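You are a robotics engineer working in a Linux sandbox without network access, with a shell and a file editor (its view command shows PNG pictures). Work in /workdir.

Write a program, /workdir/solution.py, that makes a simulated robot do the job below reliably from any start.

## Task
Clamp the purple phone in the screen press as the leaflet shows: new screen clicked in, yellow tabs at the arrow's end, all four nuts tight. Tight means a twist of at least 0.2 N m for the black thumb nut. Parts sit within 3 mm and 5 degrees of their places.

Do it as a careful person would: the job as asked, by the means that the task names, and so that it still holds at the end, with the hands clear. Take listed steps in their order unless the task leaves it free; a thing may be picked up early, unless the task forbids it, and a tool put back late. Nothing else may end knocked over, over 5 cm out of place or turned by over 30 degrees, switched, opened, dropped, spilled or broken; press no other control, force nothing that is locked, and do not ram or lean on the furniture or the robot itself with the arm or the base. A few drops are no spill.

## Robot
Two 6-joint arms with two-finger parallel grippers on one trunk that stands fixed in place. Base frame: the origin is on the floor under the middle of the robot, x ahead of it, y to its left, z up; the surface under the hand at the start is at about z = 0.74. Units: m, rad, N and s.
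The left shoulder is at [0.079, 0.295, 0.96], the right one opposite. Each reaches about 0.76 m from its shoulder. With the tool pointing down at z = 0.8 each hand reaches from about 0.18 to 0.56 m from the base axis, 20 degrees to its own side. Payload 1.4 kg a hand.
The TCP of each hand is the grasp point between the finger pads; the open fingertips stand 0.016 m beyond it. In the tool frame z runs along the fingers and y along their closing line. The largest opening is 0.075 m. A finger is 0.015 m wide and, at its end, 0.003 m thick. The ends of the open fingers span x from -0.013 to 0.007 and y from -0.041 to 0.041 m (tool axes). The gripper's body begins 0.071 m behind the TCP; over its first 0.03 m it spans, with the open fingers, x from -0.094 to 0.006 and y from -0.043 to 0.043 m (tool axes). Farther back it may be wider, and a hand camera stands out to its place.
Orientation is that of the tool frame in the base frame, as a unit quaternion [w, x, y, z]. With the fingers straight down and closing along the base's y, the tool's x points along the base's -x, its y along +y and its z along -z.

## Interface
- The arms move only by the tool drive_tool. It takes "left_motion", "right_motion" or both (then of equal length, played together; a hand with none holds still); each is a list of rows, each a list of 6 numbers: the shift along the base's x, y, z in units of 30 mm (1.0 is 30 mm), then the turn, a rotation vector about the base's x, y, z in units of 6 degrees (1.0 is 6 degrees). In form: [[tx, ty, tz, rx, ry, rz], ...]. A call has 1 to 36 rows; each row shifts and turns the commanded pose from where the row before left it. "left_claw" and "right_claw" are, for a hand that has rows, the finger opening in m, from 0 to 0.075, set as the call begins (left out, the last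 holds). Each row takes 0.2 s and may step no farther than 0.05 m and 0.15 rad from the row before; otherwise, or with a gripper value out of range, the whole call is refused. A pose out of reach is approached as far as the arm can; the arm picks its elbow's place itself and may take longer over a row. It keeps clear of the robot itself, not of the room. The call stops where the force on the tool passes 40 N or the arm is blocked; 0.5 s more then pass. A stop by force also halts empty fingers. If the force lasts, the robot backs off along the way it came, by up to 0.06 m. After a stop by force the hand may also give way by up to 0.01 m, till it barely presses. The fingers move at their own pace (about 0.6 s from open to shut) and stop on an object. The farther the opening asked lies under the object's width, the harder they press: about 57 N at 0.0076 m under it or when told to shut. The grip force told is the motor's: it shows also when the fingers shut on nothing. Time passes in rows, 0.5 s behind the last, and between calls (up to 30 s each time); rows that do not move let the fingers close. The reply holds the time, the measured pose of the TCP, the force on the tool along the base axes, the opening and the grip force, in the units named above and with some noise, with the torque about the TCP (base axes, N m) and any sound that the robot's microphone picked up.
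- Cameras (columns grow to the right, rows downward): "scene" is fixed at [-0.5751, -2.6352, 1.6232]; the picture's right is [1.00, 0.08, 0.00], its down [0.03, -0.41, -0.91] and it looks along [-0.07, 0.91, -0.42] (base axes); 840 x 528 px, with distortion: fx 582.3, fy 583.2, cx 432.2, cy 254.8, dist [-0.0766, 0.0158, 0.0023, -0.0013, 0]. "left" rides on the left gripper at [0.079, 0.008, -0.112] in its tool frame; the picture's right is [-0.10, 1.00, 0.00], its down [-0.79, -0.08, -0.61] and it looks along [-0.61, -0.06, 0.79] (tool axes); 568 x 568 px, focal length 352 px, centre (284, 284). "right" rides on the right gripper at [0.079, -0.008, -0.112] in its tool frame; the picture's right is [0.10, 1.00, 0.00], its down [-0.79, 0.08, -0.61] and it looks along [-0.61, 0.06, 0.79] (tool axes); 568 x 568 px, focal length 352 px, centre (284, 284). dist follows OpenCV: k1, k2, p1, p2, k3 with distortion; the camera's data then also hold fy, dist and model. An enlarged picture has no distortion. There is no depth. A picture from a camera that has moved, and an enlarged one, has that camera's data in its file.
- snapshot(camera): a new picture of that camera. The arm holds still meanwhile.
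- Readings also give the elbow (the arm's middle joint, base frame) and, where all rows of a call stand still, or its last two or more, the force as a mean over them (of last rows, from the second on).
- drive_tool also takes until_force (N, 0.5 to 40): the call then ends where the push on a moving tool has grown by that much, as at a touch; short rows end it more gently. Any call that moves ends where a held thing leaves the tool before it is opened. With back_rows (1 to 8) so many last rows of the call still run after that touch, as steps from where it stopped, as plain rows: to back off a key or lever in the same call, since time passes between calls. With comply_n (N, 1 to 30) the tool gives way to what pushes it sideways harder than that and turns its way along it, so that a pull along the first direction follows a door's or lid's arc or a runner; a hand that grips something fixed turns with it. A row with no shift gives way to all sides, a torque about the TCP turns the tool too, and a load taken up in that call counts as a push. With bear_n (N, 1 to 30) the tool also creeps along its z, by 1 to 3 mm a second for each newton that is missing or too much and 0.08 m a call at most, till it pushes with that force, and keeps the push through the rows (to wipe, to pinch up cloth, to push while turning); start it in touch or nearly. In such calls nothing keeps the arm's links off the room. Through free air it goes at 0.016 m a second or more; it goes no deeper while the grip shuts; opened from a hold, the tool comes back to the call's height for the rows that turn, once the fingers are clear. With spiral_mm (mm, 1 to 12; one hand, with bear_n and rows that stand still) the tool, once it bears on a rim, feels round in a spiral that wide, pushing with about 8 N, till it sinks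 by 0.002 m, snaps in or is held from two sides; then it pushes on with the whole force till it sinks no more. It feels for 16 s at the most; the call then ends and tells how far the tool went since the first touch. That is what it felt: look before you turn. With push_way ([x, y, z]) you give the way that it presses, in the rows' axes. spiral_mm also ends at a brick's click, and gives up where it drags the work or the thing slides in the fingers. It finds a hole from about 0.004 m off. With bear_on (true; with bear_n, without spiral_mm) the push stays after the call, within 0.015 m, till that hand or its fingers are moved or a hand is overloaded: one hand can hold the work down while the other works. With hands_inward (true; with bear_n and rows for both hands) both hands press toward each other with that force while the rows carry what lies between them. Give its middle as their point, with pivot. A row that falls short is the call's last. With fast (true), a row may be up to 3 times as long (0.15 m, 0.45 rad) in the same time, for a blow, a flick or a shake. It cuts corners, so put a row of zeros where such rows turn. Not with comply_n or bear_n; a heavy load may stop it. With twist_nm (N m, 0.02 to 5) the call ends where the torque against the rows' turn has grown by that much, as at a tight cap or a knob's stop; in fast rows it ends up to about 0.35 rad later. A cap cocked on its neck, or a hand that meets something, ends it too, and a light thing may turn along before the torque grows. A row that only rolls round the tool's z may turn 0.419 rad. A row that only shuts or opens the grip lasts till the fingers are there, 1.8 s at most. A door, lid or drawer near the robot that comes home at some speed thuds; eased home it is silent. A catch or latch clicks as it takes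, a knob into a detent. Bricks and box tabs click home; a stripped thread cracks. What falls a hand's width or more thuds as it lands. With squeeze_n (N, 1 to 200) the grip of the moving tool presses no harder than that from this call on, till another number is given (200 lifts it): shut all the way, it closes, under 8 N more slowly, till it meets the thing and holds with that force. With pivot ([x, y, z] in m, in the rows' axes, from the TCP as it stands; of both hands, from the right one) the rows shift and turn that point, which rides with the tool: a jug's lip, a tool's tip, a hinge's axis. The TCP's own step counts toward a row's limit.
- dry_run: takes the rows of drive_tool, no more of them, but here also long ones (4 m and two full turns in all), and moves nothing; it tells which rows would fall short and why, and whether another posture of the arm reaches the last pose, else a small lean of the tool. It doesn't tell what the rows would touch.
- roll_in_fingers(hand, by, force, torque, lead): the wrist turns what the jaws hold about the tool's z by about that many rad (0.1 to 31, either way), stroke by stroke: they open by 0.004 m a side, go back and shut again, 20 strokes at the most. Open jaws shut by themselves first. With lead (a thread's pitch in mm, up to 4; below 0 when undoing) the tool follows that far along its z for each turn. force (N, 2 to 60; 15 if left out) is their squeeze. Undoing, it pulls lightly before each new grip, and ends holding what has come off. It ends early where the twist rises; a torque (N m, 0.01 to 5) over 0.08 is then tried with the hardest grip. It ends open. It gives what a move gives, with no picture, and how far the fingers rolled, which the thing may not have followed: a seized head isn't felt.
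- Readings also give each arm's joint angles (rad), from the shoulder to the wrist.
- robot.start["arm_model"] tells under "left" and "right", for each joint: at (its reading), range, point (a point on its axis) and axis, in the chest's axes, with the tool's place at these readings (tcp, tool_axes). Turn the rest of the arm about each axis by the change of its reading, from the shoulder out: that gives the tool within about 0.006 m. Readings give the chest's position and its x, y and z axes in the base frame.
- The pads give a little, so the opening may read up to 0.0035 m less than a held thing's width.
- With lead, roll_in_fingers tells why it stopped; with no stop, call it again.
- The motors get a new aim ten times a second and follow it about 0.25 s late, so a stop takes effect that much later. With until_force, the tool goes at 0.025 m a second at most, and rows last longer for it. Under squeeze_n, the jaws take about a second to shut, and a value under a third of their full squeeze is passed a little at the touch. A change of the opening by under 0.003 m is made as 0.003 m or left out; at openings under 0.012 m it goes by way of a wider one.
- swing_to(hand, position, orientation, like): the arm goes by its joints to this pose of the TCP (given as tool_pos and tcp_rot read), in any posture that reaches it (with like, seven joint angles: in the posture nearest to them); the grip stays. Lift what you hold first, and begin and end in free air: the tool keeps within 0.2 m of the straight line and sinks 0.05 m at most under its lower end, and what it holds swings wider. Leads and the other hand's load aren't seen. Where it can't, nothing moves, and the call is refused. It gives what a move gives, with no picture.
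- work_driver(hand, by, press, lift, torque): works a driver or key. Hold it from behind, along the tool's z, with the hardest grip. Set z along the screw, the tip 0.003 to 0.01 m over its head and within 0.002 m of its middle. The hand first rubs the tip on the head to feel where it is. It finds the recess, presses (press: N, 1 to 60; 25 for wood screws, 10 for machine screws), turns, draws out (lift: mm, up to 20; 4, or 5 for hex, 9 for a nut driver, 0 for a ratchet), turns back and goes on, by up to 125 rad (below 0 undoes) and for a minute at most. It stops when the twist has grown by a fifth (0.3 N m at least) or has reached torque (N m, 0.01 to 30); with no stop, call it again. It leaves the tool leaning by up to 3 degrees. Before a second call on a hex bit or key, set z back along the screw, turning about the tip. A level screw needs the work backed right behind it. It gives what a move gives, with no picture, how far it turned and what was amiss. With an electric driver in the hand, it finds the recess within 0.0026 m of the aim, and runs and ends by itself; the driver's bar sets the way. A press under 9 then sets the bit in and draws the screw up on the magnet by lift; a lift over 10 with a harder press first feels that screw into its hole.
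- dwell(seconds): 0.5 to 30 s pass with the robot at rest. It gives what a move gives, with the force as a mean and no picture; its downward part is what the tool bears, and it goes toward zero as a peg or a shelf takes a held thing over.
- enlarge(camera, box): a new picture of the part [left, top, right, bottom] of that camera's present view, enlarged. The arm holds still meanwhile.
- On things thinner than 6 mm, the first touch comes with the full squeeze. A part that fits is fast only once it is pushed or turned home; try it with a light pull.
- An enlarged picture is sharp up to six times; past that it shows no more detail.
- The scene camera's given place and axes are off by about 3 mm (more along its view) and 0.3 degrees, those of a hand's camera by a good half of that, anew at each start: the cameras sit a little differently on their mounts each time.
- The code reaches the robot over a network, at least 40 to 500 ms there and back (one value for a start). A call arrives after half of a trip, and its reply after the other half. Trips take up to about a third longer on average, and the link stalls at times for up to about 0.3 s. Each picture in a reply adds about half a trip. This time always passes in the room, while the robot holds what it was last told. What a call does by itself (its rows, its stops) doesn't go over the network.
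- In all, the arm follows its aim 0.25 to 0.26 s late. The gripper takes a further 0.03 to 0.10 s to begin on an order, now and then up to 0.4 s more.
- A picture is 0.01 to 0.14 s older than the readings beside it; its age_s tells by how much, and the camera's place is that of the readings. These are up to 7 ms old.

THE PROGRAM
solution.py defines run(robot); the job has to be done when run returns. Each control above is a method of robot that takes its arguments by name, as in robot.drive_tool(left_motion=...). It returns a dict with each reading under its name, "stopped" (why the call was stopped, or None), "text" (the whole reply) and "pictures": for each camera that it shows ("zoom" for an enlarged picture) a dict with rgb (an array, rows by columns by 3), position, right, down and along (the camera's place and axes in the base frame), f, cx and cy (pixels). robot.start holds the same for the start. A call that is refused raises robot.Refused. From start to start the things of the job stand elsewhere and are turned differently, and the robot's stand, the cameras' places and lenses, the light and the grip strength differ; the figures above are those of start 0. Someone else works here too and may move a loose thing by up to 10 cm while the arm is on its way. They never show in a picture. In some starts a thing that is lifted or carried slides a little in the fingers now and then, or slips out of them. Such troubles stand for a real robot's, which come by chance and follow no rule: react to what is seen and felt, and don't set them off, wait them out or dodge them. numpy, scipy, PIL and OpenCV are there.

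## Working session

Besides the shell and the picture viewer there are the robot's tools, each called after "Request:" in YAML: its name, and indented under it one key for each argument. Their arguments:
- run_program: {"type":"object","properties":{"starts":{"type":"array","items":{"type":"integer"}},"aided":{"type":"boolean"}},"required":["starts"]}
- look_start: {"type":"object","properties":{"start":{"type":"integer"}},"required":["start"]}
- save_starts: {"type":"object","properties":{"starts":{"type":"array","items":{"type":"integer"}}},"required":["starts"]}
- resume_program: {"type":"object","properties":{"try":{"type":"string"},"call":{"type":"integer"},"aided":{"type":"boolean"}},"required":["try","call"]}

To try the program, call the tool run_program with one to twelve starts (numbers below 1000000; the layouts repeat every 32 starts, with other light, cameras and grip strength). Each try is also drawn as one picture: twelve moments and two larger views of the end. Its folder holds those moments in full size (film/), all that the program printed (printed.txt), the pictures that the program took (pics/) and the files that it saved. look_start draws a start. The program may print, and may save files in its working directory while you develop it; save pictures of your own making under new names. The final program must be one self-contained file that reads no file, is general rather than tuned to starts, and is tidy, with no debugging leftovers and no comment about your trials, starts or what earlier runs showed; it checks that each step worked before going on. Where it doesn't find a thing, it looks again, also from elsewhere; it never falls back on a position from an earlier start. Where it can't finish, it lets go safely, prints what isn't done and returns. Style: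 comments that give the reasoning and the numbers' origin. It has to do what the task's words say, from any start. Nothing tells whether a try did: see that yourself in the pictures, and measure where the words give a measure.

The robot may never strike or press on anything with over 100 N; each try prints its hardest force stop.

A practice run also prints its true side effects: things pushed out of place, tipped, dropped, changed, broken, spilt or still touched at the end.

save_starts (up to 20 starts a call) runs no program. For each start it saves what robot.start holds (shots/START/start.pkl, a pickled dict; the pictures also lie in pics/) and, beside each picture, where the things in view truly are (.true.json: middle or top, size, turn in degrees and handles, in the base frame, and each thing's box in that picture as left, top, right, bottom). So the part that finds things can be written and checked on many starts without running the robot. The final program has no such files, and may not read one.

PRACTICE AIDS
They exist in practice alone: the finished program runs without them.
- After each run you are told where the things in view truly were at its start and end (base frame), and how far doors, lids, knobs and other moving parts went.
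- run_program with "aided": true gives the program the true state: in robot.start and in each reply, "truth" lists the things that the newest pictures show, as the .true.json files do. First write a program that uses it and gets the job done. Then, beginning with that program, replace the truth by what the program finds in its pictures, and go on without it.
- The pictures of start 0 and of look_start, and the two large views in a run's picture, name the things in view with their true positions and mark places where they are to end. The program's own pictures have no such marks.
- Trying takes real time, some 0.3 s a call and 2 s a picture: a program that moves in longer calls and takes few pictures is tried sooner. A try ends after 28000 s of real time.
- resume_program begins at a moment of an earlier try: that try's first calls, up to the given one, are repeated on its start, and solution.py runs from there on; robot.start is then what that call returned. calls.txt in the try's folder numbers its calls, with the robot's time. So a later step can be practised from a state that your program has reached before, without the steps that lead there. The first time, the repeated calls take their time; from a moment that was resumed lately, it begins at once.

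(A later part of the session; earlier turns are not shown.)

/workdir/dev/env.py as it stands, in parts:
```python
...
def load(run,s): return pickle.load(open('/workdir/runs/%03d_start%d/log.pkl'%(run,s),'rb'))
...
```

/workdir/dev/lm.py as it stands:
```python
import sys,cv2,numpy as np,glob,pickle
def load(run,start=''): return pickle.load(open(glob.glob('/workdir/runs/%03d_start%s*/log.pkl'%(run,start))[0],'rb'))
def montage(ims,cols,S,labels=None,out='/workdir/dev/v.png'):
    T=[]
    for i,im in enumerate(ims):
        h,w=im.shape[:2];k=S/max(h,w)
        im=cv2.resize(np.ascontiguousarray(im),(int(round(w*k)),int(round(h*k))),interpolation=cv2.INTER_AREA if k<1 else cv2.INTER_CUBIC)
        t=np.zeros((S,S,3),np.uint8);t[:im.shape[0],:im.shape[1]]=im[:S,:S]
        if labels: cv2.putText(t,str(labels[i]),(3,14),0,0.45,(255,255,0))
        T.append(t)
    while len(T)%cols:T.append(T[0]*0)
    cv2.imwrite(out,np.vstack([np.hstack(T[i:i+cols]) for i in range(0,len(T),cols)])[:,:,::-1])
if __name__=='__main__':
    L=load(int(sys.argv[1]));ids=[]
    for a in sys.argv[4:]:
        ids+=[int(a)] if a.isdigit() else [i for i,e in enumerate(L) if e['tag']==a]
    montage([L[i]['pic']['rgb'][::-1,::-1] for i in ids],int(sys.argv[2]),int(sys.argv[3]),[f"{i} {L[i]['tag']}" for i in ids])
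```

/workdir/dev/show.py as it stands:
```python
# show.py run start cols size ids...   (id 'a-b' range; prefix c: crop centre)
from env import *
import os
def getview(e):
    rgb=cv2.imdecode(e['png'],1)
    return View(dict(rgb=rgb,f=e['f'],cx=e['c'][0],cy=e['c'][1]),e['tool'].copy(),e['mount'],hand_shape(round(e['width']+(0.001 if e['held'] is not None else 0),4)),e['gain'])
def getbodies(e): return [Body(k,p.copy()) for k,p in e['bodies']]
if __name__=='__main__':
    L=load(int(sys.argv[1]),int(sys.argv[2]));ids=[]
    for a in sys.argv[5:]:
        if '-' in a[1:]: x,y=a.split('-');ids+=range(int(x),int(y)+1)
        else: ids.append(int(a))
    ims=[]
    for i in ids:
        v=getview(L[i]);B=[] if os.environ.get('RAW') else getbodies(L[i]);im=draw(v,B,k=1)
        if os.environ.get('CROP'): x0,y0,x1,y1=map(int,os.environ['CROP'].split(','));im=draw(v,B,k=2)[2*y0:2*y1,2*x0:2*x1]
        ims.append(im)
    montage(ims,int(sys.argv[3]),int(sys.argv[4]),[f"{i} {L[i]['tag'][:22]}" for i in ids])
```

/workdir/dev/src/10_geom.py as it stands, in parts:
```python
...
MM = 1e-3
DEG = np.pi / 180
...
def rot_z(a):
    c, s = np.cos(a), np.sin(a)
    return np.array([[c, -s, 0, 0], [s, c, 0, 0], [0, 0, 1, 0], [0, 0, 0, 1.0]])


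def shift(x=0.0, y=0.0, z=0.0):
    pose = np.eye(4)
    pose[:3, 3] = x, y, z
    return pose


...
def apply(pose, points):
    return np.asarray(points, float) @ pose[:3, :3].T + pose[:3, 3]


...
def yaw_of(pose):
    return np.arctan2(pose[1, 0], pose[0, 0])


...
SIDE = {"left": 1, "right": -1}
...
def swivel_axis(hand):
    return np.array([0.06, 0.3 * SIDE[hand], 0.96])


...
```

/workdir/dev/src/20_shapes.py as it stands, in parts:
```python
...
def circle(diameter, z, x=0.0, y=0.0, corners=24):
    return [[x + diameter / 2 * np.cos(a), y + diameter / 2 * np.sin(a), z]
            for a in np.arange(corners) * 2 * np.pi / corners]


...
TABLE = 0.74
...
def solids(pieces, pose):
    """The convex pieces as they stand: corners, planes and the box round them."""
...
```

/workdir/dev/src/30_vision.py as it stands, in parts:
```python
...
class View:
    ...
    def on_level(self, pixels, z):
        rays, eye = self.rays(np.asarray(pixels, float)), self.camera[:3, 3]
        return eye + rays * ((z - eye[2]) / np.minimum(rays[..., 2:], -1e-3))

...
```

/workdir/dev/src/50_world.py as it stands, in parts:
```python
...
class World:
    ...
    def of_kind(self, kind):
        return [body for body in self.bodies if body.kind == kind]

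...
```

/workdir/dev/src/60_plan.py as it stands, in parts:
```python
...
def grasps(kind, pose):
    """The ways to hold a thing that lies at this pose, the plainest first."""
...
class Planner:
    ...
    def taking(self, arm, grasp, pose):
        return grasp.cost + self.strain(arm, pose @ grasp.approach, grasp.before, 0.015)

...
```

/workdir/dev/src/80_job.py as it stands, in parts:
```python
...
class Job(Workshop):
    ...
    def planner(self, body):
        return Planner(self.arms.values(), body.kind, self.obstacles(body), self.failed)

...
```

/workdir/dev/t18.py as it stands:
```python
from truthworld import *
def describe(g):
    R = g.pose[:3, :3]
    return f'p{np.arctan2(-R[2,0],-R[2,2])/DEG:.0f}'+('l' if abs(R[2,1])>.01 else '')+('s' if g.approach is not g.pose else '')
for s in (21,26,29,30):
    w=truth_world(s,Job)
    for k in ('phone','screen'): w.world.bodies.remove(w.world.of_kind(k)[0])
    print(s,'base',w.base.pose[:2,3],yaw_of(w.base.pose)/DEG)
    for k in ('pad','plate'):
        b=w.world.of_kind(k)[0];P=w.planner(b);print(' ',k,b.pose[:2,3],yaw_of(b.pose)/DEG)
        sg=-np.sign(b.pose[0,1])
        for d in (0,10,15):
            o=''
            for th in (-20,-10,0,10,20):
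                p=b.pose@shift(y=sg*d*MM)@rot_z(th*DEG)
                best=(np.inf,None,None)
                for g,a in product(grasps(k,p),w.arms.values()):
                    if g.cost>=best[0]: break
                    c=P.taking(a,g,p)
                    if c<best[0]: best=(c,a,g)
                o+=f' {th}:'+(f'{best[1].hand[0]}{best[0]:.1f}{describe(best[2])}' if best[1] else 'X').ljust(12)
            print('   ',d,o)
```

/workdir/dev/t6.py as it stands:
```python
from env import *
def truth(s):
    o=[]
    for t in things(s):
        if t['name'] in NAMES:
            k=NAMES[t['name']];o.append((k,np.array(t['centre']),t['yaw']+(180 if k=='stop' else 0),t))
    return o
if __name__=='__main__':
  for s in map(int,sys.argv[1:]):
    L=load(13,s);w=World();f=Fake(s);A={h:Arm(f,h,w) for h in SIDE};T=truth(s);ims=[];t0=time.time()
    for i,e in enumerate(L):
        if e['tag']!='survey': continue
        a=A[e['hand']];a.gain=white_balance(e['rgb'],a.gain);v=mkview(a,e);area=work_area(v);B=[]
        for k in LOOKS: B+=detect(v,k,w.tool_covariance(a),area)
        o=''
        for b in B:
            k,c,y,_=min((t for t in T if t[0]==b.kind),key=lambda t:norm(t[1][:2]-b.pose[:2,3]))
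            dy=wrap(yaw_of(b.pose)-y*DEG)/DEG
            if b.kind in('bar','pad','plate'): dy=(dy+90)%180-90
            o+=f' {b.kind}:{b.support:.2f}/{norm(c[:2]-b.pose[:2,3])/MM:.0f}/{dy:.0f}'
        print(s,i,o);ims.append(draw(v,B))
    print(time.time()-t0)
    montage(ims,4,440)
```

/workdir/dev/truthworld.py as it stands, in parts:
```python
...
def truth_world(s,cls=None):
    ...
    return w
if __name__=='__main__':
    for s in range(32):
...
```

```bash
cd /workdir; ls runs | tail -30; ls shots | head -50; cat dev/t33.py dev/multi.py dev/env.py
```

```text
032_start21
032_start24
032_start3
032_start5
032_start6
033_start10
034_start10
035_start10
036_start10
037_start10
038_start1
038_start10
038_start2
038_start21
038_start3
039_start10
040_start10
040_start13
040_start15
040_start19
040_start2
040_start21
040_start24
040_start26
040_start29
040_start4
040_start5
040_start8
041_start30
042_start30
0
1
10
11
12
13
14
15
16
17
18
19
2
20
21
22
23
24
25
26
27
28
29
3
30
31
4
5
6
7
8
9
from show import *
# t33.py run start kind pics...: re-finding from logged pictures
L=load(int(sys.argv[1]),int(sys.argv[2]));kind=sys.argv[3];ids=list(map(int,sys.argv[5:]));drop=int(sys.argv[4])
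C=spread(np.full(3,.7*MM),np.full(3,.15*DEG));W=World()
B=getbodies(L[ids[0]]);K=[b for b in B if b.kind==kind];print([np.round(b.pose[:3,3]/MM).tolist() for b in K])
for b in B:
    if b is not K[drop]: W.enter(b,LYING)
_ag=agreement;S=[]
def agreement(v,b,s,sc):
    r=_ag(v,b,s,sc);S.append((round(r,2),'L' if s is LEANING else 'S',np.round(b.pose[:3,3]/MM).tolist(),round(tilt_of(b.pose)/DEG)));return r
import builtins,env;env.agreement=agreement
t=time.time();print(relocate(W,[(getview(L[i]),C) for i in ids],kind),round(time.time()-t),'s',len(S));print(sorted(S)[::-1][:6])
# multi.py cols size run:start:id ...   (RAW=1 for no outlines)
from show import *
ims=[];names=[];cache={}
for a in sys.argv[3:]:
    r,s,i=map(int,a.split(':'))
    if (r,s) not in cache: cache[r,s]=load(r,s)
    e=cache[r,s][i];v=getview(e);B=[] if os.environ.get('RAW') else getbodies(e)
    ims.append(draw(v,B,k=1));names.append(f'{s}:{i}')
montage(ims,int(sys.argv[1]),int(sys.argv[2]),names)
import sys,glob,pickle,json,time;sys.path.insert(0,'/workdir/dev')
for f in sorted(glob.glob('/workdir/dev/src/*.py')): exec(compile(open(f).read(),f,'exec'))
from lm import montage
from kin import things
np.set_printoptions(precision=2,suppress=True,linewidth=180)
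NAMES={'screen press base':'base','purple phone':'phone','new black screen':'screen','yellow cushion pad':'pad','pressure plate':'plate','red clamp bar':'bar','blue end stop':'stop','black thumb nut':'nut'}
def load(run,s): return pickle.load(open('/workdir/runs/%03d_start%d/log.pkl'%(run,s),'rb'))
class Fake:
    def __init__(s,n): s.start=pickle.load(open(f'/workdir/shots/{n}/start.pkl','rb'))
def mkview(a,e):
    a.reply=e['reply']
    return View(dict(rgb=e['rgb'],f=e['f'],cx=e['c'][0],cy=e['c'][1]),a.tool,a.mount,hand_shape(round(a.width,4)),a.gain)
def draw(v,bodies,scene=(),k=1):
    im=np.clip(v.rgb,0,255).astype(np.uint8);im=cv2.resize(im,None,fx=k,fy=k,interpolation=cv2.INTER_CUBIC)
    for b in bodies:
        P,N,O=outline(v,b,list(bodies)+list(scene))
        if not len(P): continue
        uv=v.project(apply(b.pose,P))
        for u in uv: cv2.circle(im,tuple(((u+.5)*k*8-4).astype(int)),8,(255,0,255),-1,cv2.LINE_AA,3)
    return im
```

```bash
cd /workdir/dev; cp -r src src_bak4; (timeout 550 python3 t14.py $(seq 0 15) > /tmp/a.txt 2>&1 &) ; timeout 550 python3 t14.py $(seq 16 31) > /tmp/b.txt 2>&1; sleep 20; cat /tmp/a.txt /tmp/b.txt
```

```text
 0 pla:r1p-0>l0p-0 bar:l3p40 3s
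 1 pad:l3p-10 pla:r3p30>l0p-0 bar:l3p50 3s
 2 sto:l2p10 pad:l2p30 pla:r1p10>l0p-0 bar:l3p40 2s
 3 pla:r2p-20>l0p-0 bar:l3p40 2s
 4 pla:r3p40 bar:l3p50 bar:l2p30 1s
 5 pla:r4p50 bar:l3p40 1s
 6 pla:r4p40 bar:l2p30 1s
 7 sto:l3p-0>l3p30 pho:l2p20 scr:l2p30 pad:l3p30 pla:r6p-20s>l2p30 bar:r3p40 bar:l3p50 4s
 8 0s
 9 sto:l4p-20 pla:l3p40 0s
10 pho:l3p-0>l2p10 scr:l2p-0s 5s
11 pla:r1p-10>l0p-0 bar:l3p40 2s
12 sto:l3p20 sto:l2p10 pla:r0p-0>l0p-0 bar:r3p40 bar:l3p30 2s
13 sto:l3p20 sto:l2p10 pad:l2p30 pla:r7p50 bar:l4p50 bar:l3p40 3s
14 0s
15 pho:l3p-0>l2p10 scr:l2p-0 3s
16 pla:r2p30 bar:r1p-0>l1p10 bar:r2p-20 3s
17 sto:l2p10 pla:r2p-10>l0p-0 1s
18 bar:r3p-20 0s
19 pad:l4p40 pla:l7p50s 2s
20 pla:r0p-0>l0p-0 1s
21 scr:l2p30 pad:X pla:X bar:l6p50 bar:l3p40 4s
22 pad:l3p40 pla:l4p50 1s
23 sto:l4p30 pad:l3p30 pla:r4p-10s>l1p20 bar:r5p50 bar:r3p40 7s
24 sto:l2p10 pho:l3p-0>l2p10 scr:l3p-0s pla:r0p-0>l0p-0 5s
25 sto:l2p-0>l1p20 pad:l7p40s pla:l6p50s 4s
26 sto:l2p-0>l1p10 pho:l4p30 scr:l3p30 pad:X pla:X bar:r3p-10>l1p20 bar:r2p-0>l1p20 12s
27 pla:r1p-10>l0p-0 1s
28 pho:l5p30s scr:l2p-10 pad:l2p30 pla:r5p-10s>l2p-10 bar:l4p40 bar:l3p40 7s
29 sto:l4p30 pho:l4p-0>l2p10 scr:l6p30>l2p10 pad:l7p50s pla:X bar:r15p50>l11p50l 15s
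30 sto:X pho:l3p30 scr:l2p30 pad:X pla:X bar:X bar:r4p50 5s
31 pla:l4p-20 0s
```

```bash
cd /workdir/dev; cat > t37.py <<'E'
from truthworld import *
COL=dict(base=(150,150,150),stop=(60,90,255),phone=(160,60,200),screen=(20,20,20),pad=(240,220,30),plate=(200,210,230),bar=(230,40,40),nut=(0,0,0))
def top(w,k=900):
    im=np.full((int(.62*k),int(1.0*k),3),(112,157,140),np.uint8)
    def px(p): return np.c_[(.6-p[:,1])*k,(.72-p[:,0])*k].astype(np.int32)
    for r in w.rests: cv2.fillConvexPoly(im,px(apply(r,[[.11,.135,0],[-.11,.135,0],[-.11,-.135,0],[.11,-.135,0]])),(235,235,225))
    for b in w.world.bodies:
        for i,(c,*_) in enumerate(solids(b.pieces,b.pose)):
            cv2.polylines(im,[cv2.convexHull(px(c))],True,COL[b.kind],2)
    for h in SIDE:
        c=px(swivel_axis(h)[None])[0]
        for r in (.5,.55): cv2.circle(im,tuple(int(v) for v in c),int(r*k),(255,255,255) if h=='left' else (255,200,0),1)
    return im
if __name__=='__main__':
    S=list(map(int,sys.argv[1:]));ims=[]
    for s in S:
        w=truth_world(s,Job);im=top(w);cv2.putText(im,str(s),(10,30),0,1,(0,0,0),2);ims.append(im)
        print(s,'edge',round(w.edge,3),[(b.kind,(b.pose[:2,3]/MM).round().tolist(),round(yaw_of(b.pose)/DEG)) for b in w.world.bodies if b.kind in('base','pad','plate','bar')])
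    cv2.imwrite('v.png',np.vstack([np.hstack(ims[i:i+2]) for i in range(0,len(ims),2)])[...,::-1])
E
python3 t37.py 21 26 29 30; python3 t18.py
```

```text
21 edge 0.326 [('base', [556.0, 233.0], 107), ('pad', [635.0, 534.0], -84), ('plate', [648.0, -44.0], -88), ('bar', [573.0, -46.0], -88), ('bar', [518.0, -48.0], -88)]
26 edge 0.327 [('base', [555.0, 104.0], -98), ('pad', [630.0, 427.0], -80), ('plate', [643.0, -130.0], -90), ('bar', [568.0, -130.0], -90), ('bar', [513.0, -130.0], -90)]
29 edge 0.318 [('base', [563.0, 185.0], -3), ('pad', [639.0, 523.0], -97), ('plate', [661.0, -25.0], -94), ('bar', [587.0, -20.0], -94), ('bar', [532.0, -16.0], -94)]
30 edge 0.33 [('base', [600.0, 57.0], -4), ('pad', [644.0, 365.0], -83), ('plate', [658.0, -210.0], -95), ('bar', [583.0, -204.0], -95), ('bar', [528.0, -199.0], -95)]
21 base [0.56 0.23] 107.0
  pad [0.64 0.53] -84.0
    0  -20:l5.3p50s     -10:l7.9p50s     0:X            10:X            20:X           
    10  -20:l3.8p50      -10:l5.8p50s     0:X            10:X            20:X           
    15  -20:l3.3p50      -10:l5.3p50s     0:l11.1p50ls   10:X            20:X           
  plate [ 0.65 -0.04] -88.0
    0  -20:r5.3p50s     -10:r8.7p50s     0:X            10:X            20:l7.4p50s    
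    10  -20:r4.9p50      -10:r7.3p50s     0:X            10:X            20:l7.9p50s    
    15  -20:r5.6p50      -10:r9.6p50s     0:X            10:X            20:l9.9p50s    
26 base [0.56 0.1 ] -98.0
  pad [0.63 0.43] -80.0
    0  -20:l5.3p50s     -10:l9.3p50ls    0:X            10:l12.8p50ls   20:l5.9p50s    
    10  -20:l4.6p-20s    -10:l7.2p50s     0:l13.8p50ls   10:l10.7p50ls   20:l5.3p50s    
    15  -20:l4.2p50      -10:l6.2p50s     0:l12.8p50ls   10:l9.7p-20ls   20:l4.8p-20s   
  plate [ 0.64 -0.13] -90.0
    0  -20:r3.3p50      -10:r5.3p50s     0:X            10:X            20:X           
    10  -20:r3.3p50      -10:r5.6p50s     0:X            10:X            20:X           
    15  -20:r3.9p50      -10:r6.9p50s     0:X            10:X            20:X           
29 base [0.56 0.18] -3.0
  pad [0.64 0.52] -97.0
    0  -20:l3.3p50      -10:l4.3p50      0:l6.7p50s     10:X            20:X           
    10  -20:l2.9p40      -10:l3.3p50      0:l5.3p50s     10:l10.9p50ls   20:X           
    15  -20:l2.7p40      -10:l3.3p50      0:l5.3p50s     10:l9.9p50ls    20:X           
  plate [ 0.66 -0.03] -94.0
    0  -20:r5.6p50      -10:r8.1p50s     0:X            10:X            20:X           
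    10  -20:r5.8p50      -10:r8.5p50s     0:X            10:X            20:X           
    15  -20:r7.0p50s     -10:X            0:X            10:X            20:X           
30 base [0.6  0.06] -4.0
  pad [0.64 0.36] -83.0
    0  -20:l5.4p50s     -10:l12.1p50ls   0:X            10:l11.1p50ls   20:l5.3p50s    
    10  -20:l5.3p50s     -10:l10.1p50ls   0:X            10:l9.3p50ls    20:l5.0p-20s   
    15  -20:l4.6p-20s    -10:l9.3p50ls    0:X            10:l8.7p50s     20:l4.0p-20s   
  plate [ 0.66 -0.21] -95.0
    0  -20:r4.1p50      -10:r6.2p50s     0:X            10:X            20:X           
    10  -20:r3.3p50      -10:r5.4p50s     0:X            10:X            20:X           
    15  -20:r3.8p50      -10:r6.8p50s     0:X            10:X            20:X           
```

View /workdir/dev/v.png

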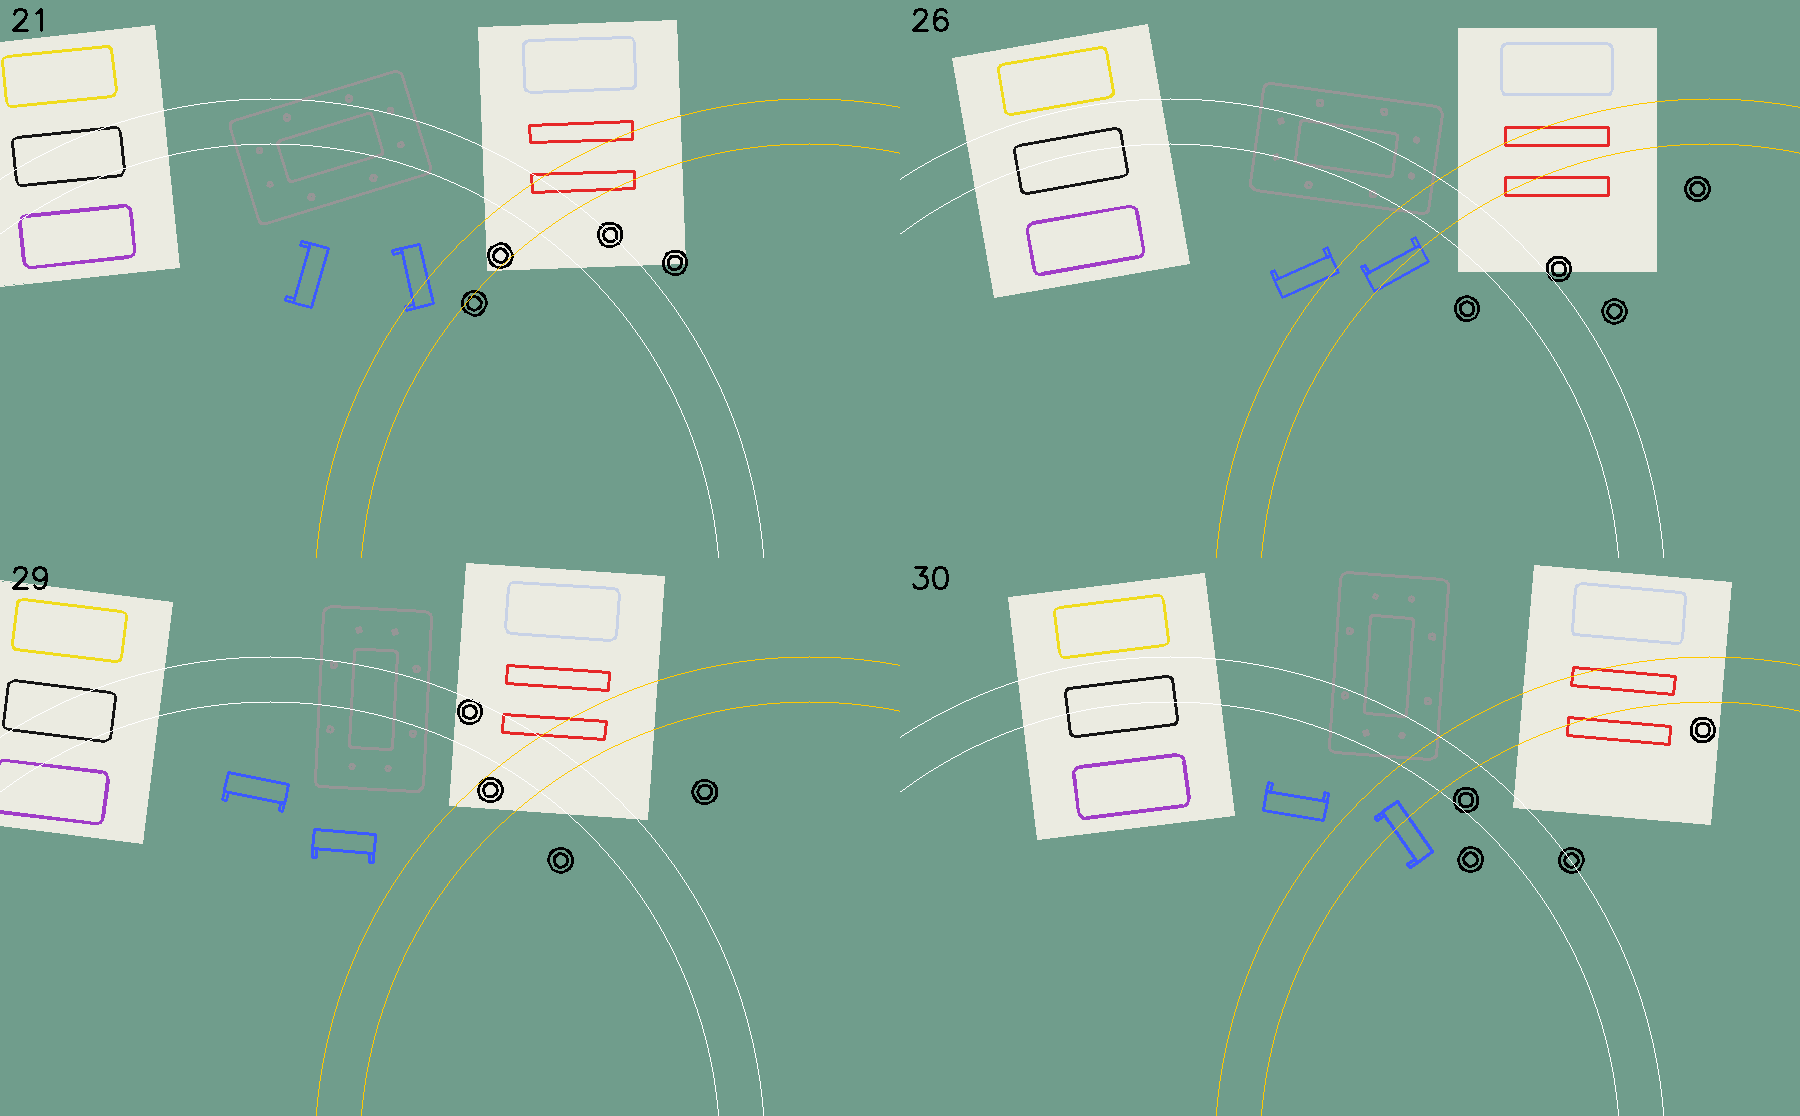

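```bash
cd /workdir; grep -n "swivel\|trouble\|== " runs/040_start21/v.txt | head -30; grep -n "swivel\|trouble\|== " runs/040_start29/v.txt | head -30; cat dev/show.py; python3 - <<'E'
import json,glob
for f in sorted(glob.glob('/workdir/shots/29/pics/*scene*.true.json')):
    d=json.load(open(f))
    for t in (d if isinstance(d,list) else d.get('things',d)): print(str(t)[:230])
E
```

```text
23:== saved survey at call 37
98:== saved stop at call 100
128:== saved phone at call 125
165:== saved screen at call 166
173:== saved click at call 173
186:swivel pad [640.4 526.  751.9] 94.52918395371493
199:swivel pad [634.9 523.8 751.9] 82.60459200199666
213:trouble 210 lost sight of the pad
258:== saved pad at call 257
270:trouble 269 lost sight of the plate
288:trouble 290 lost sight of the plate
306:trouble 309 lost sight of the plate
324:trouble 327 lost sight of the plate
342:trouble 345 lost sight of the plate
360:trouble 367 lost sight of the plate
378:trouble 386 lost sight of the plate
396:trouble 405 lost sight of the plate
414:trouble 424 lost sight of the plate
432:trouble 445 lost sight of the plate
439:trouble 454 the plate would not go onto its place (lost sight of the plate)
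440:== FAILED in plate 454  in steps
23:== saved survey at call 37
85:== saved stop at call 92
139:== saved phone at call 139
205:== saved screen at call 211
213:== saved click at call 220
244:== saved pad at call 242
249:trouble 242 the plate is out of reach
255:trouble 244 the plate is out of reach
261:trouble 246 the plate is out of reach
267:trouble 248 the plate is out of reach
273:trouble 250 the plate is out of reach
279:trouble 252 the plate is out of reach
285:trouble 254 the plate is out of reach
291:trouble 256 the plate is out of reach
297:trouble 258 the plate is out of reach
303:trouble 260 the plate is out of reach
305:trouble 262 the plate would not go onto its place (the plate is out of reach)
306:== FAILED in plate 262 n steps
# show.py run start cols size ids...   (id 'a-b' range; prefix c: crop centre)
from env import *
import os
def getview(e):
    rgb=cv2.imdecode(e['png'],1)
    return View(dict(rgb=rgb,f=e['f'],cx=e['c'][0],cy=e['c'][1]),e['tool'].copy(),e['mount'],hand_shape(round(e['width']+(0.001 if e['held'] is not None else 0),4)),e['gain'])
def getbodies(e): return [Body(k,p.copy()) for k,p in e['bodies']]
if __name__=='__main__':
    L=load(int(sys.argv[1]),int(sys.argv[2]));ids=[]
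    for a in sys.argv[5:]:
        if '-' in a[1:]: x,y=a.split('-');ids+=range(int(x),int(y)+1)
        else: ids.append(int(a))
    ims=[]
    for i in ids:
        v=getview(L[i]);B=[] if os.environ.get('RAW') else getbodies(L[i]);im=draw(v,B,k=1)
        if os.environ.get('CROP'): x0,y0,x1,y1=map(int,os.environ['CROP'].split(','));im=draw(v,B,k=2)[2*y0:2*y1,2*x0:2*x1]
        ims.append(im)
    montage(ims,int(sys.argv[3]),int(sys.argv[4]),[f"{i} {L[i]['tag'][:22]}" for i in ids])
{'name': 'screen press base', 'centre': [0.563, 0.185, 0.775], 'size': [0.2, 0.12, 0.07], 'yaw': -3.0, 'tilt': 0, 'foot_top_z': [0.74, 0.81], 'box': [647, 116, 695, 138]}
{'name': 'purple phone', 'centre': [0.46, 0.544, 0.756], 'size': [0.124, 0.058, 0.008], 'yaw': -97.0, 'tilt': 0, 'foot_top_z': [0.752, 0.76]}
{'name': 'yellow cushion pad', 'centre': [0.639, 0.523, 0.756], 'size': [0.122, 0.056, 0.008], 'yaw': -97.0, 'tilt': 0, 'foot_top_z': [0.752, 0.76], 'box': [647, 105, 664, 113]}
{'name': 'pressure plate', 'centre': [0.661, -0.025, 0.757], 'size': [0.123, 0.057, 0.01], 'yaw': -94.0, 'tilt': 0, 'foot_top_z': [0.752, 0.762], 'box': [700, 139, 724, 152]}
{'name': 'blue end stop', 'centre': [0.46, 0.316, 0.753], 'size': [0.031, 0.068, 0.026], 'yaw': -11.0, 'tilt': 0, 'foot_top_z': [0.74, 0.766], 'box': [635, 117, 646, 127]}
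{'name': 'red clamp bar', 'centre': [0.587, -0.02, 0.757], 'size': [0.114, 0.02, 0.01], 'yaw': -94.0, 'tilt': 0, 'foot_top_z': [0.752, 0.762], 'box': [689, 140, 704, 151]}
{'name': 'blue end stop', 'centre': [0.4, 0.218, 0.753], 'size': [0.031, 0.068, 0.026], 'yaw': -5.0, 'tilt': 0, 'foot_top_z': [0.74, 0.766], 'box': [633, 124, 643, 134]}
{'name': 'red clamp bar', 'centre': [0.532, -0.016, 0.757], 'size': [0.114, 0.02, 0.01], 'yaw': -94.0, 'tilt': 0, 'foot_top_z': [0.752, 0.762], 'box': [678, 140, 692, 151]}
{'name': 'new black screen', 'centre': [0.55, 0.534, 0.753], 'size': [0.12, 0.054, 0.003], 'yaw': -97.0, 'tilt': 0, 'foot_top_z': [0.752, 0.755], 'box': [636, 106, 647, 113]}
{'name': 'black thumb nut', 'centre': [0.549, 0.078, 0.753], 'size': [0.026, 0.026, 0.017], 'yaw': 15.0, 'tilt': 0, 'foot_top_z': [0.745, 0.762]}
{'name': 'black thumb nut', 'centre': [0.462, 0.055, 0.753], 'size': [0.026, 0.026, 0.017], 'yaw': -104.0, 'tilt': 0, 'foot_top_z': [0.745, 0.762], 'box': [661, 138, 667, 143]}
{'name': 'black thumb nut', 'centre': [0.384, -0.023, 0.748], 'size': [0.026, 0.026, 0.017], 'yaw': 157.0, 'tilt': 0, 'foot_top_z': [0.74, 0.757], 'box': [653, 145, 659, 151]}
{'name': 'black thumb nut', 'centre': [0.46, -0.183, 0.748], 'size': [0.026, 0.026, 0.017], 'yaw': -175.0, 'tilt': 0, 'foot_top_z': [0.74, 0.757], 'box': [685, 159, 692, 164]}
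{'name': 'clamp rest', 'centre': [0.572, -0.019, 0.746], 'size': [0.22, 0.27, 0.012], 'yaw': -94.0, 'tilt': 0, 'foot_top_z': [0.74, 0.752], 'box': [656, 139, 730, 159]}
{'name': 'phone rest', 'centre': [0.55, 0.534, 0.746], 'size': [0.22, 0.27, 0.012], 'yaw': -97.0, 'tilt': 0, 'foot_top_z': [0.74, 0.752], 'box': [610, 104, 669, 118]}
```

```bash
cd /workdir/dev; sed -n 173,290p ../runs/040_start21/v.txt | grep "pic\|swivel\|trouble" | cut -c1-80 | tr '\n' ';' | cut -c1-2000; RAW=1 python3 multi.py 3 500 40:21:8 40:21:52 40:21:55 40:21:71 40:21:72 40:21:73
```

```text
  [pic 51 call 175 t 357 glance<glance];  [pic 52 call 188 t 390 glance<glance];swivel pad [640.4 526.  751.9] 94.52918395371493;  [pic 53 call 190 t 395 glance<glance];  [pic 54 call 195 t 406 glance<glance];swivel pad [634.9 523.8 751.9] 82.60459200199666;  [pic 55 call 197 t 410 glance<glance];  [pic 56 call 202 t 422 glance<glance];trouble 210 lost sight of the pad;  [pic 57 call 214 t 450 pictures_round<find_again];  [pic 58 call 216 t 452 pictures_round<find_again];  [pic 59 call 218 t 454 pictures_round<find_again];  [pic 60 call 221 t 461 glance<glance];  [pic 61 call 224 t 467 glance<glance];  [pic 62 call 230 t 480 glance<glance];  [pic 63 call 234 t 488 glance<glance];  [pic 64 call 240 t 503 glance<glance];  [pic 65 call 246 t 518 glance<glance];  [pic 66 call 252 t 532 glance<glance];  [pic 67 call 254 t 537 glance<glance];  [pic 68 call 257 t 541 glance<glance];  [pic 69 call 262 t 555 glance<glance];  [pic 70 call 269 t 572 glance<glance];trouble 269 lost sight of the plate;  [pic 71 call 274 t 580 pictures_round<find_again];  [pic 72 call 276 t 582 pictures_round<find_again];  [pic 73 call 278 t 584 pictures_round<find_again];  [pic 74 call 281 t 592 glance<glance];  [pic 75 call 290 t 614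 glance<glance];trouble 290 lost sight of the plate;  [pic 76 call 295 t 622 pictures_round<find_again];
```

View /workdir/dev/v.png

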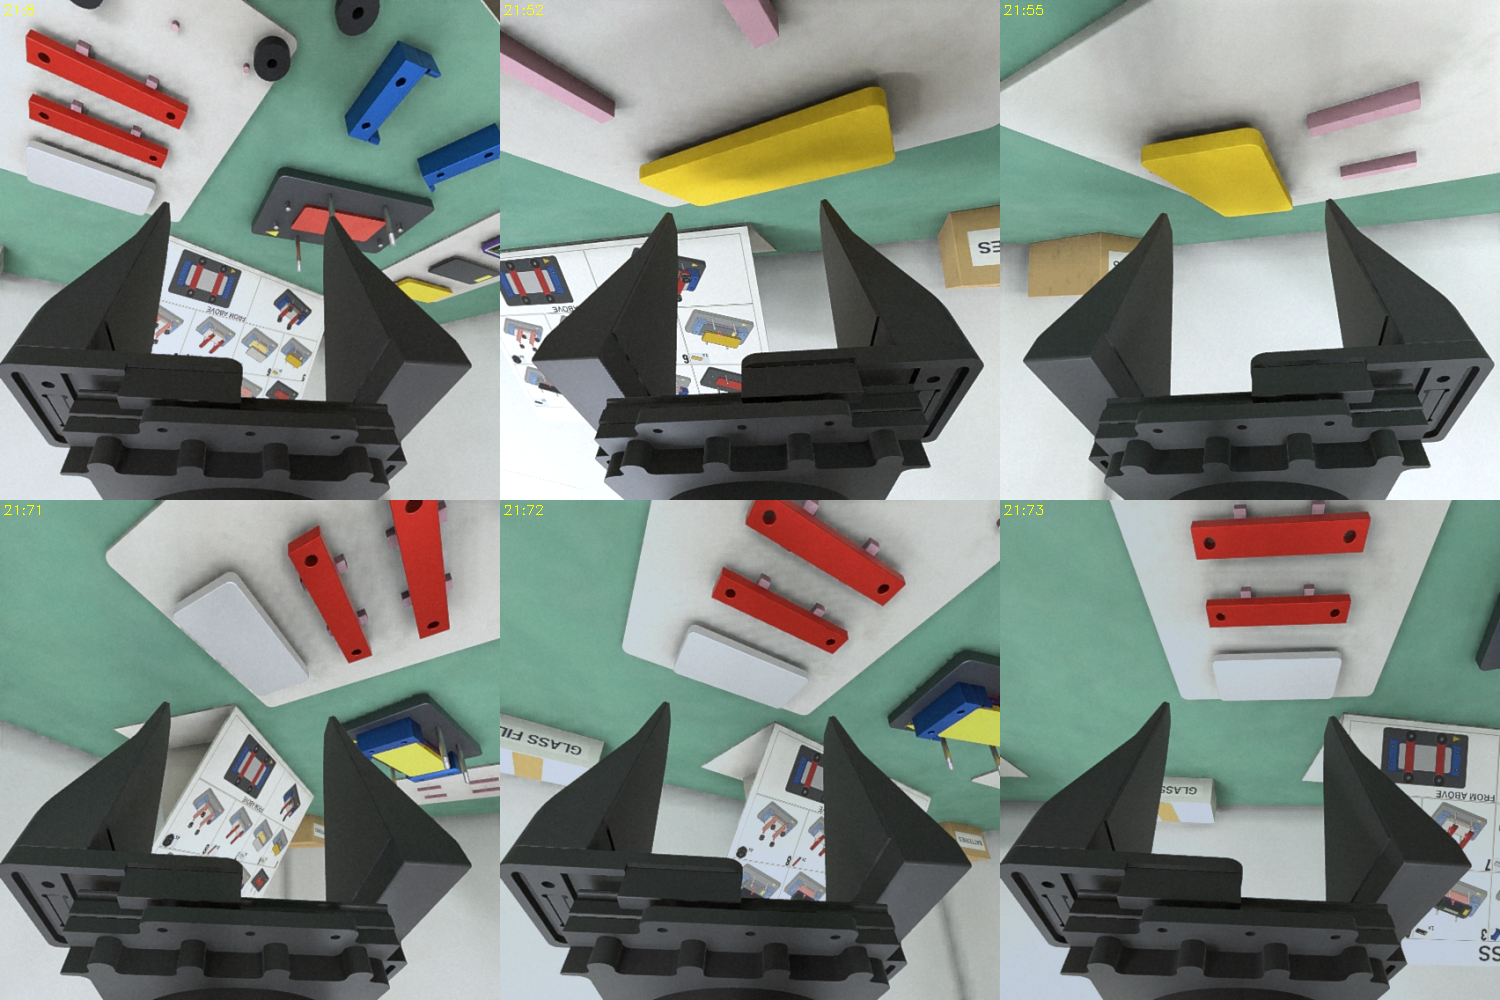

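```bash
cd /workdir/dev; cat > t38.py <<'E'
from show import *
L=load(40,21)
for i in (55,52):
    v=getview(L[i]);B=getbodies(L[i]);pad=[b for b in B if b.kind=='pad'][0]
    r=v.rgb;m=((r[...,0]-r[...,1]>25)&(r[...,2]>r[...,1])).astype(np.uint8)
    for c in cv2.findContours(m,0,2)[0]:
        if cv2.contourArea(c)>200:
            p=v.on_level(c[:,0],TABLE+.0085);print(i,cv2.minAreaRect((p[:,:2]/MM).astype(np.float32)))
from truthworld import truth_world
for s in (21,26,29,30):
    w=truth_world(s,Job)
    for k in ('phone','screen'): w.world.bodies.remove(w.world.of_kind(k)[0])
    for k in ('pad','plate'):
        b=w.world.of_kind(k)[0];P=w.planner(b);print(s,k,b.pose[:2,3],yaw_of(b.pose)/DEG)
        for a in (-35,35):
            o=''
            for th in (-30,-25,-20,-15,15,20,25,30):
                p=b.pose@shift(a*MM)@rot_z(th*DEG)@shift(-a*MM)
                best=(np.inf,None,None)
                for g,arm in product(grasps(k,p),w.arms.values()):
                    if g.cost>=best[0]: break
                    c=P.taking(arm,g,p)
                    if c<best[0]: best=(c,arm,g)
                R=best[2].pose[:3,:3] if best[1] else 0
                o+=f' {th}{"push" if p[0,3]>b.pose[0,3] else "pull"}:'+(f'{best[1].hand[0]}{best[0]:.1f}p{np.arctan2(-R[2,0],-R[2,2])/DEG:.0f}' if best[1] else 'X').ljust(9)
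            print('   ',o)
E
python3 t38.py
```

```text
55 ((554.0284423828125, 555.0792846679688), (43.200469970703125, 24.79452896118164), 5.498443603515625)
55 ((560.6796875, 484.2388916015625), (43.51552200317383, 19.548982620239258), 5.652152061462402)
52 ((564.5269775390625, 479.4644470214844), (39.59442138671875, 10.677329063415527), 5.566786289215088)
52 ((568.8026733398438, 552.2874755859375), (18.037248611450195, 8.430588722229004), 6.018700122833252)
21 pad [0.64 0.53] -84.0
     -30pull:l2.7p40   -25pull:l3.3p50   -20pull:l3.4p50   -15pull:l5.3p50   15push:X         20push:X         25push:X         30push:X        
     -30push:l3.8p50   -25push:l5.3p50   -20push:l5.3p50   -15push:l6.9p50   15pull:X         20pull:X         25pull:X         30pull:l12.9p50 
21 plate [ 0.65 -0.04] -88.0
     -30pull:r4.3p50   -25pull:r3.8p50   -20pull:r5.0p50   -15pull:r5.4p50   15push:X         20push:l9.0p50   25push:l8.3p50   30push:l7.1p50  
     -30push:r4.3p50   -25push:r5.3p50   -20push:r6.3p50   -15push:r7.3p50   15pull:l9.7p50   20pull:l8.8p50   25pull:l8.4p50   30pull:l7.6p50  
26 pad [0.63 0.43] -80.0
     -30pull:l2.7p40   -25pull:l2.6p-20  -20pull:l4.7p40   -15pull:l5.3p50   15push:l11.1p50  20push:l9.3p50   25push:l5.9p50   30push:l5.3p50  
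     -30push:l4.4p50   -25push:l5.3p50   -20push:l5.3p50   -15push:l7.7p50   15pull:l7.4p50   20pull:l5.3p-20  25pull:l4.2p50   30pull:l2.0p-20 
26 plate [ 0.64 -0.13] -90.0
     -30pull:r3.6p40   -25pull:r3.3p40   -20pull:r3.6p50   -15pull:r4.2p50   15push:X         20push:X         25push:X         30push:X        
     -30push:r3.3p50   -25push:r3.4p50   -20push:r5.1p50   -15push:r5.3p50   15pull:X         20pull:X         25pull:X         30pull:X        
29 pad [0.64 0.52] -97.0
     -30pull:l2.7p40   -25pull:l2.7p40   -20pull:l2.7p40   -15pull:l3.3p50   15push:X         20push:X         25push:X         30push:X        
     -30push:l3.3p50   -25push:l3.3p50   -20push:l3.3p50   -15push:l3.6p50   15pull:X         20pull:X         25pull:X         30pull:X        
29 plate [ 0.66 -0.03] -94.0
     -30pull:r5.2p50   -25pull:r5.4p50   -20pull:r6.3p50   -15pull:r6.6p50   15push:X         20push:X         25push:X         30push:X        
     -30push:r4.8p50   -25push:r5.3p50   -20push:r6.5p50   -15push:r7.3p50   15pull:X         20pull:X         25pull:X         30pull:X        
30 pad [0.64 0.36] -83.0
     -30pull:l1.8p-20  -25pull:l3.6p50   -20pull:l5.1p-20  -15pull:l6.8p50   15push:l9.8p50   20push:l7.1p50   25push:l5.3p50   30push:l5.3p50  
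     -30push:l5.3p50   -25push:l5.5p50   -20push:l7.9p50   -15push:l10.6p50  15pull:l6.0p50   20pull:l4.6p-20  25pull:l3.3p50   30pull:l1.8p-20 
30 plate [ 0.66 -0.21] -95.0
     -30pull:r3.5p40   -25pull:r3.4p40   -20pull:r3.5p50   -15pull:r5.3p50   15push:X         20push:X         25push:X         30push:X        
     -30push:r3.3p50   -25push:r4.1p50   -20push:r5.3p50   -15push:r5.3p50   15pull:X         20pull:X         25pull:X         30pull:r8.0p50  
```

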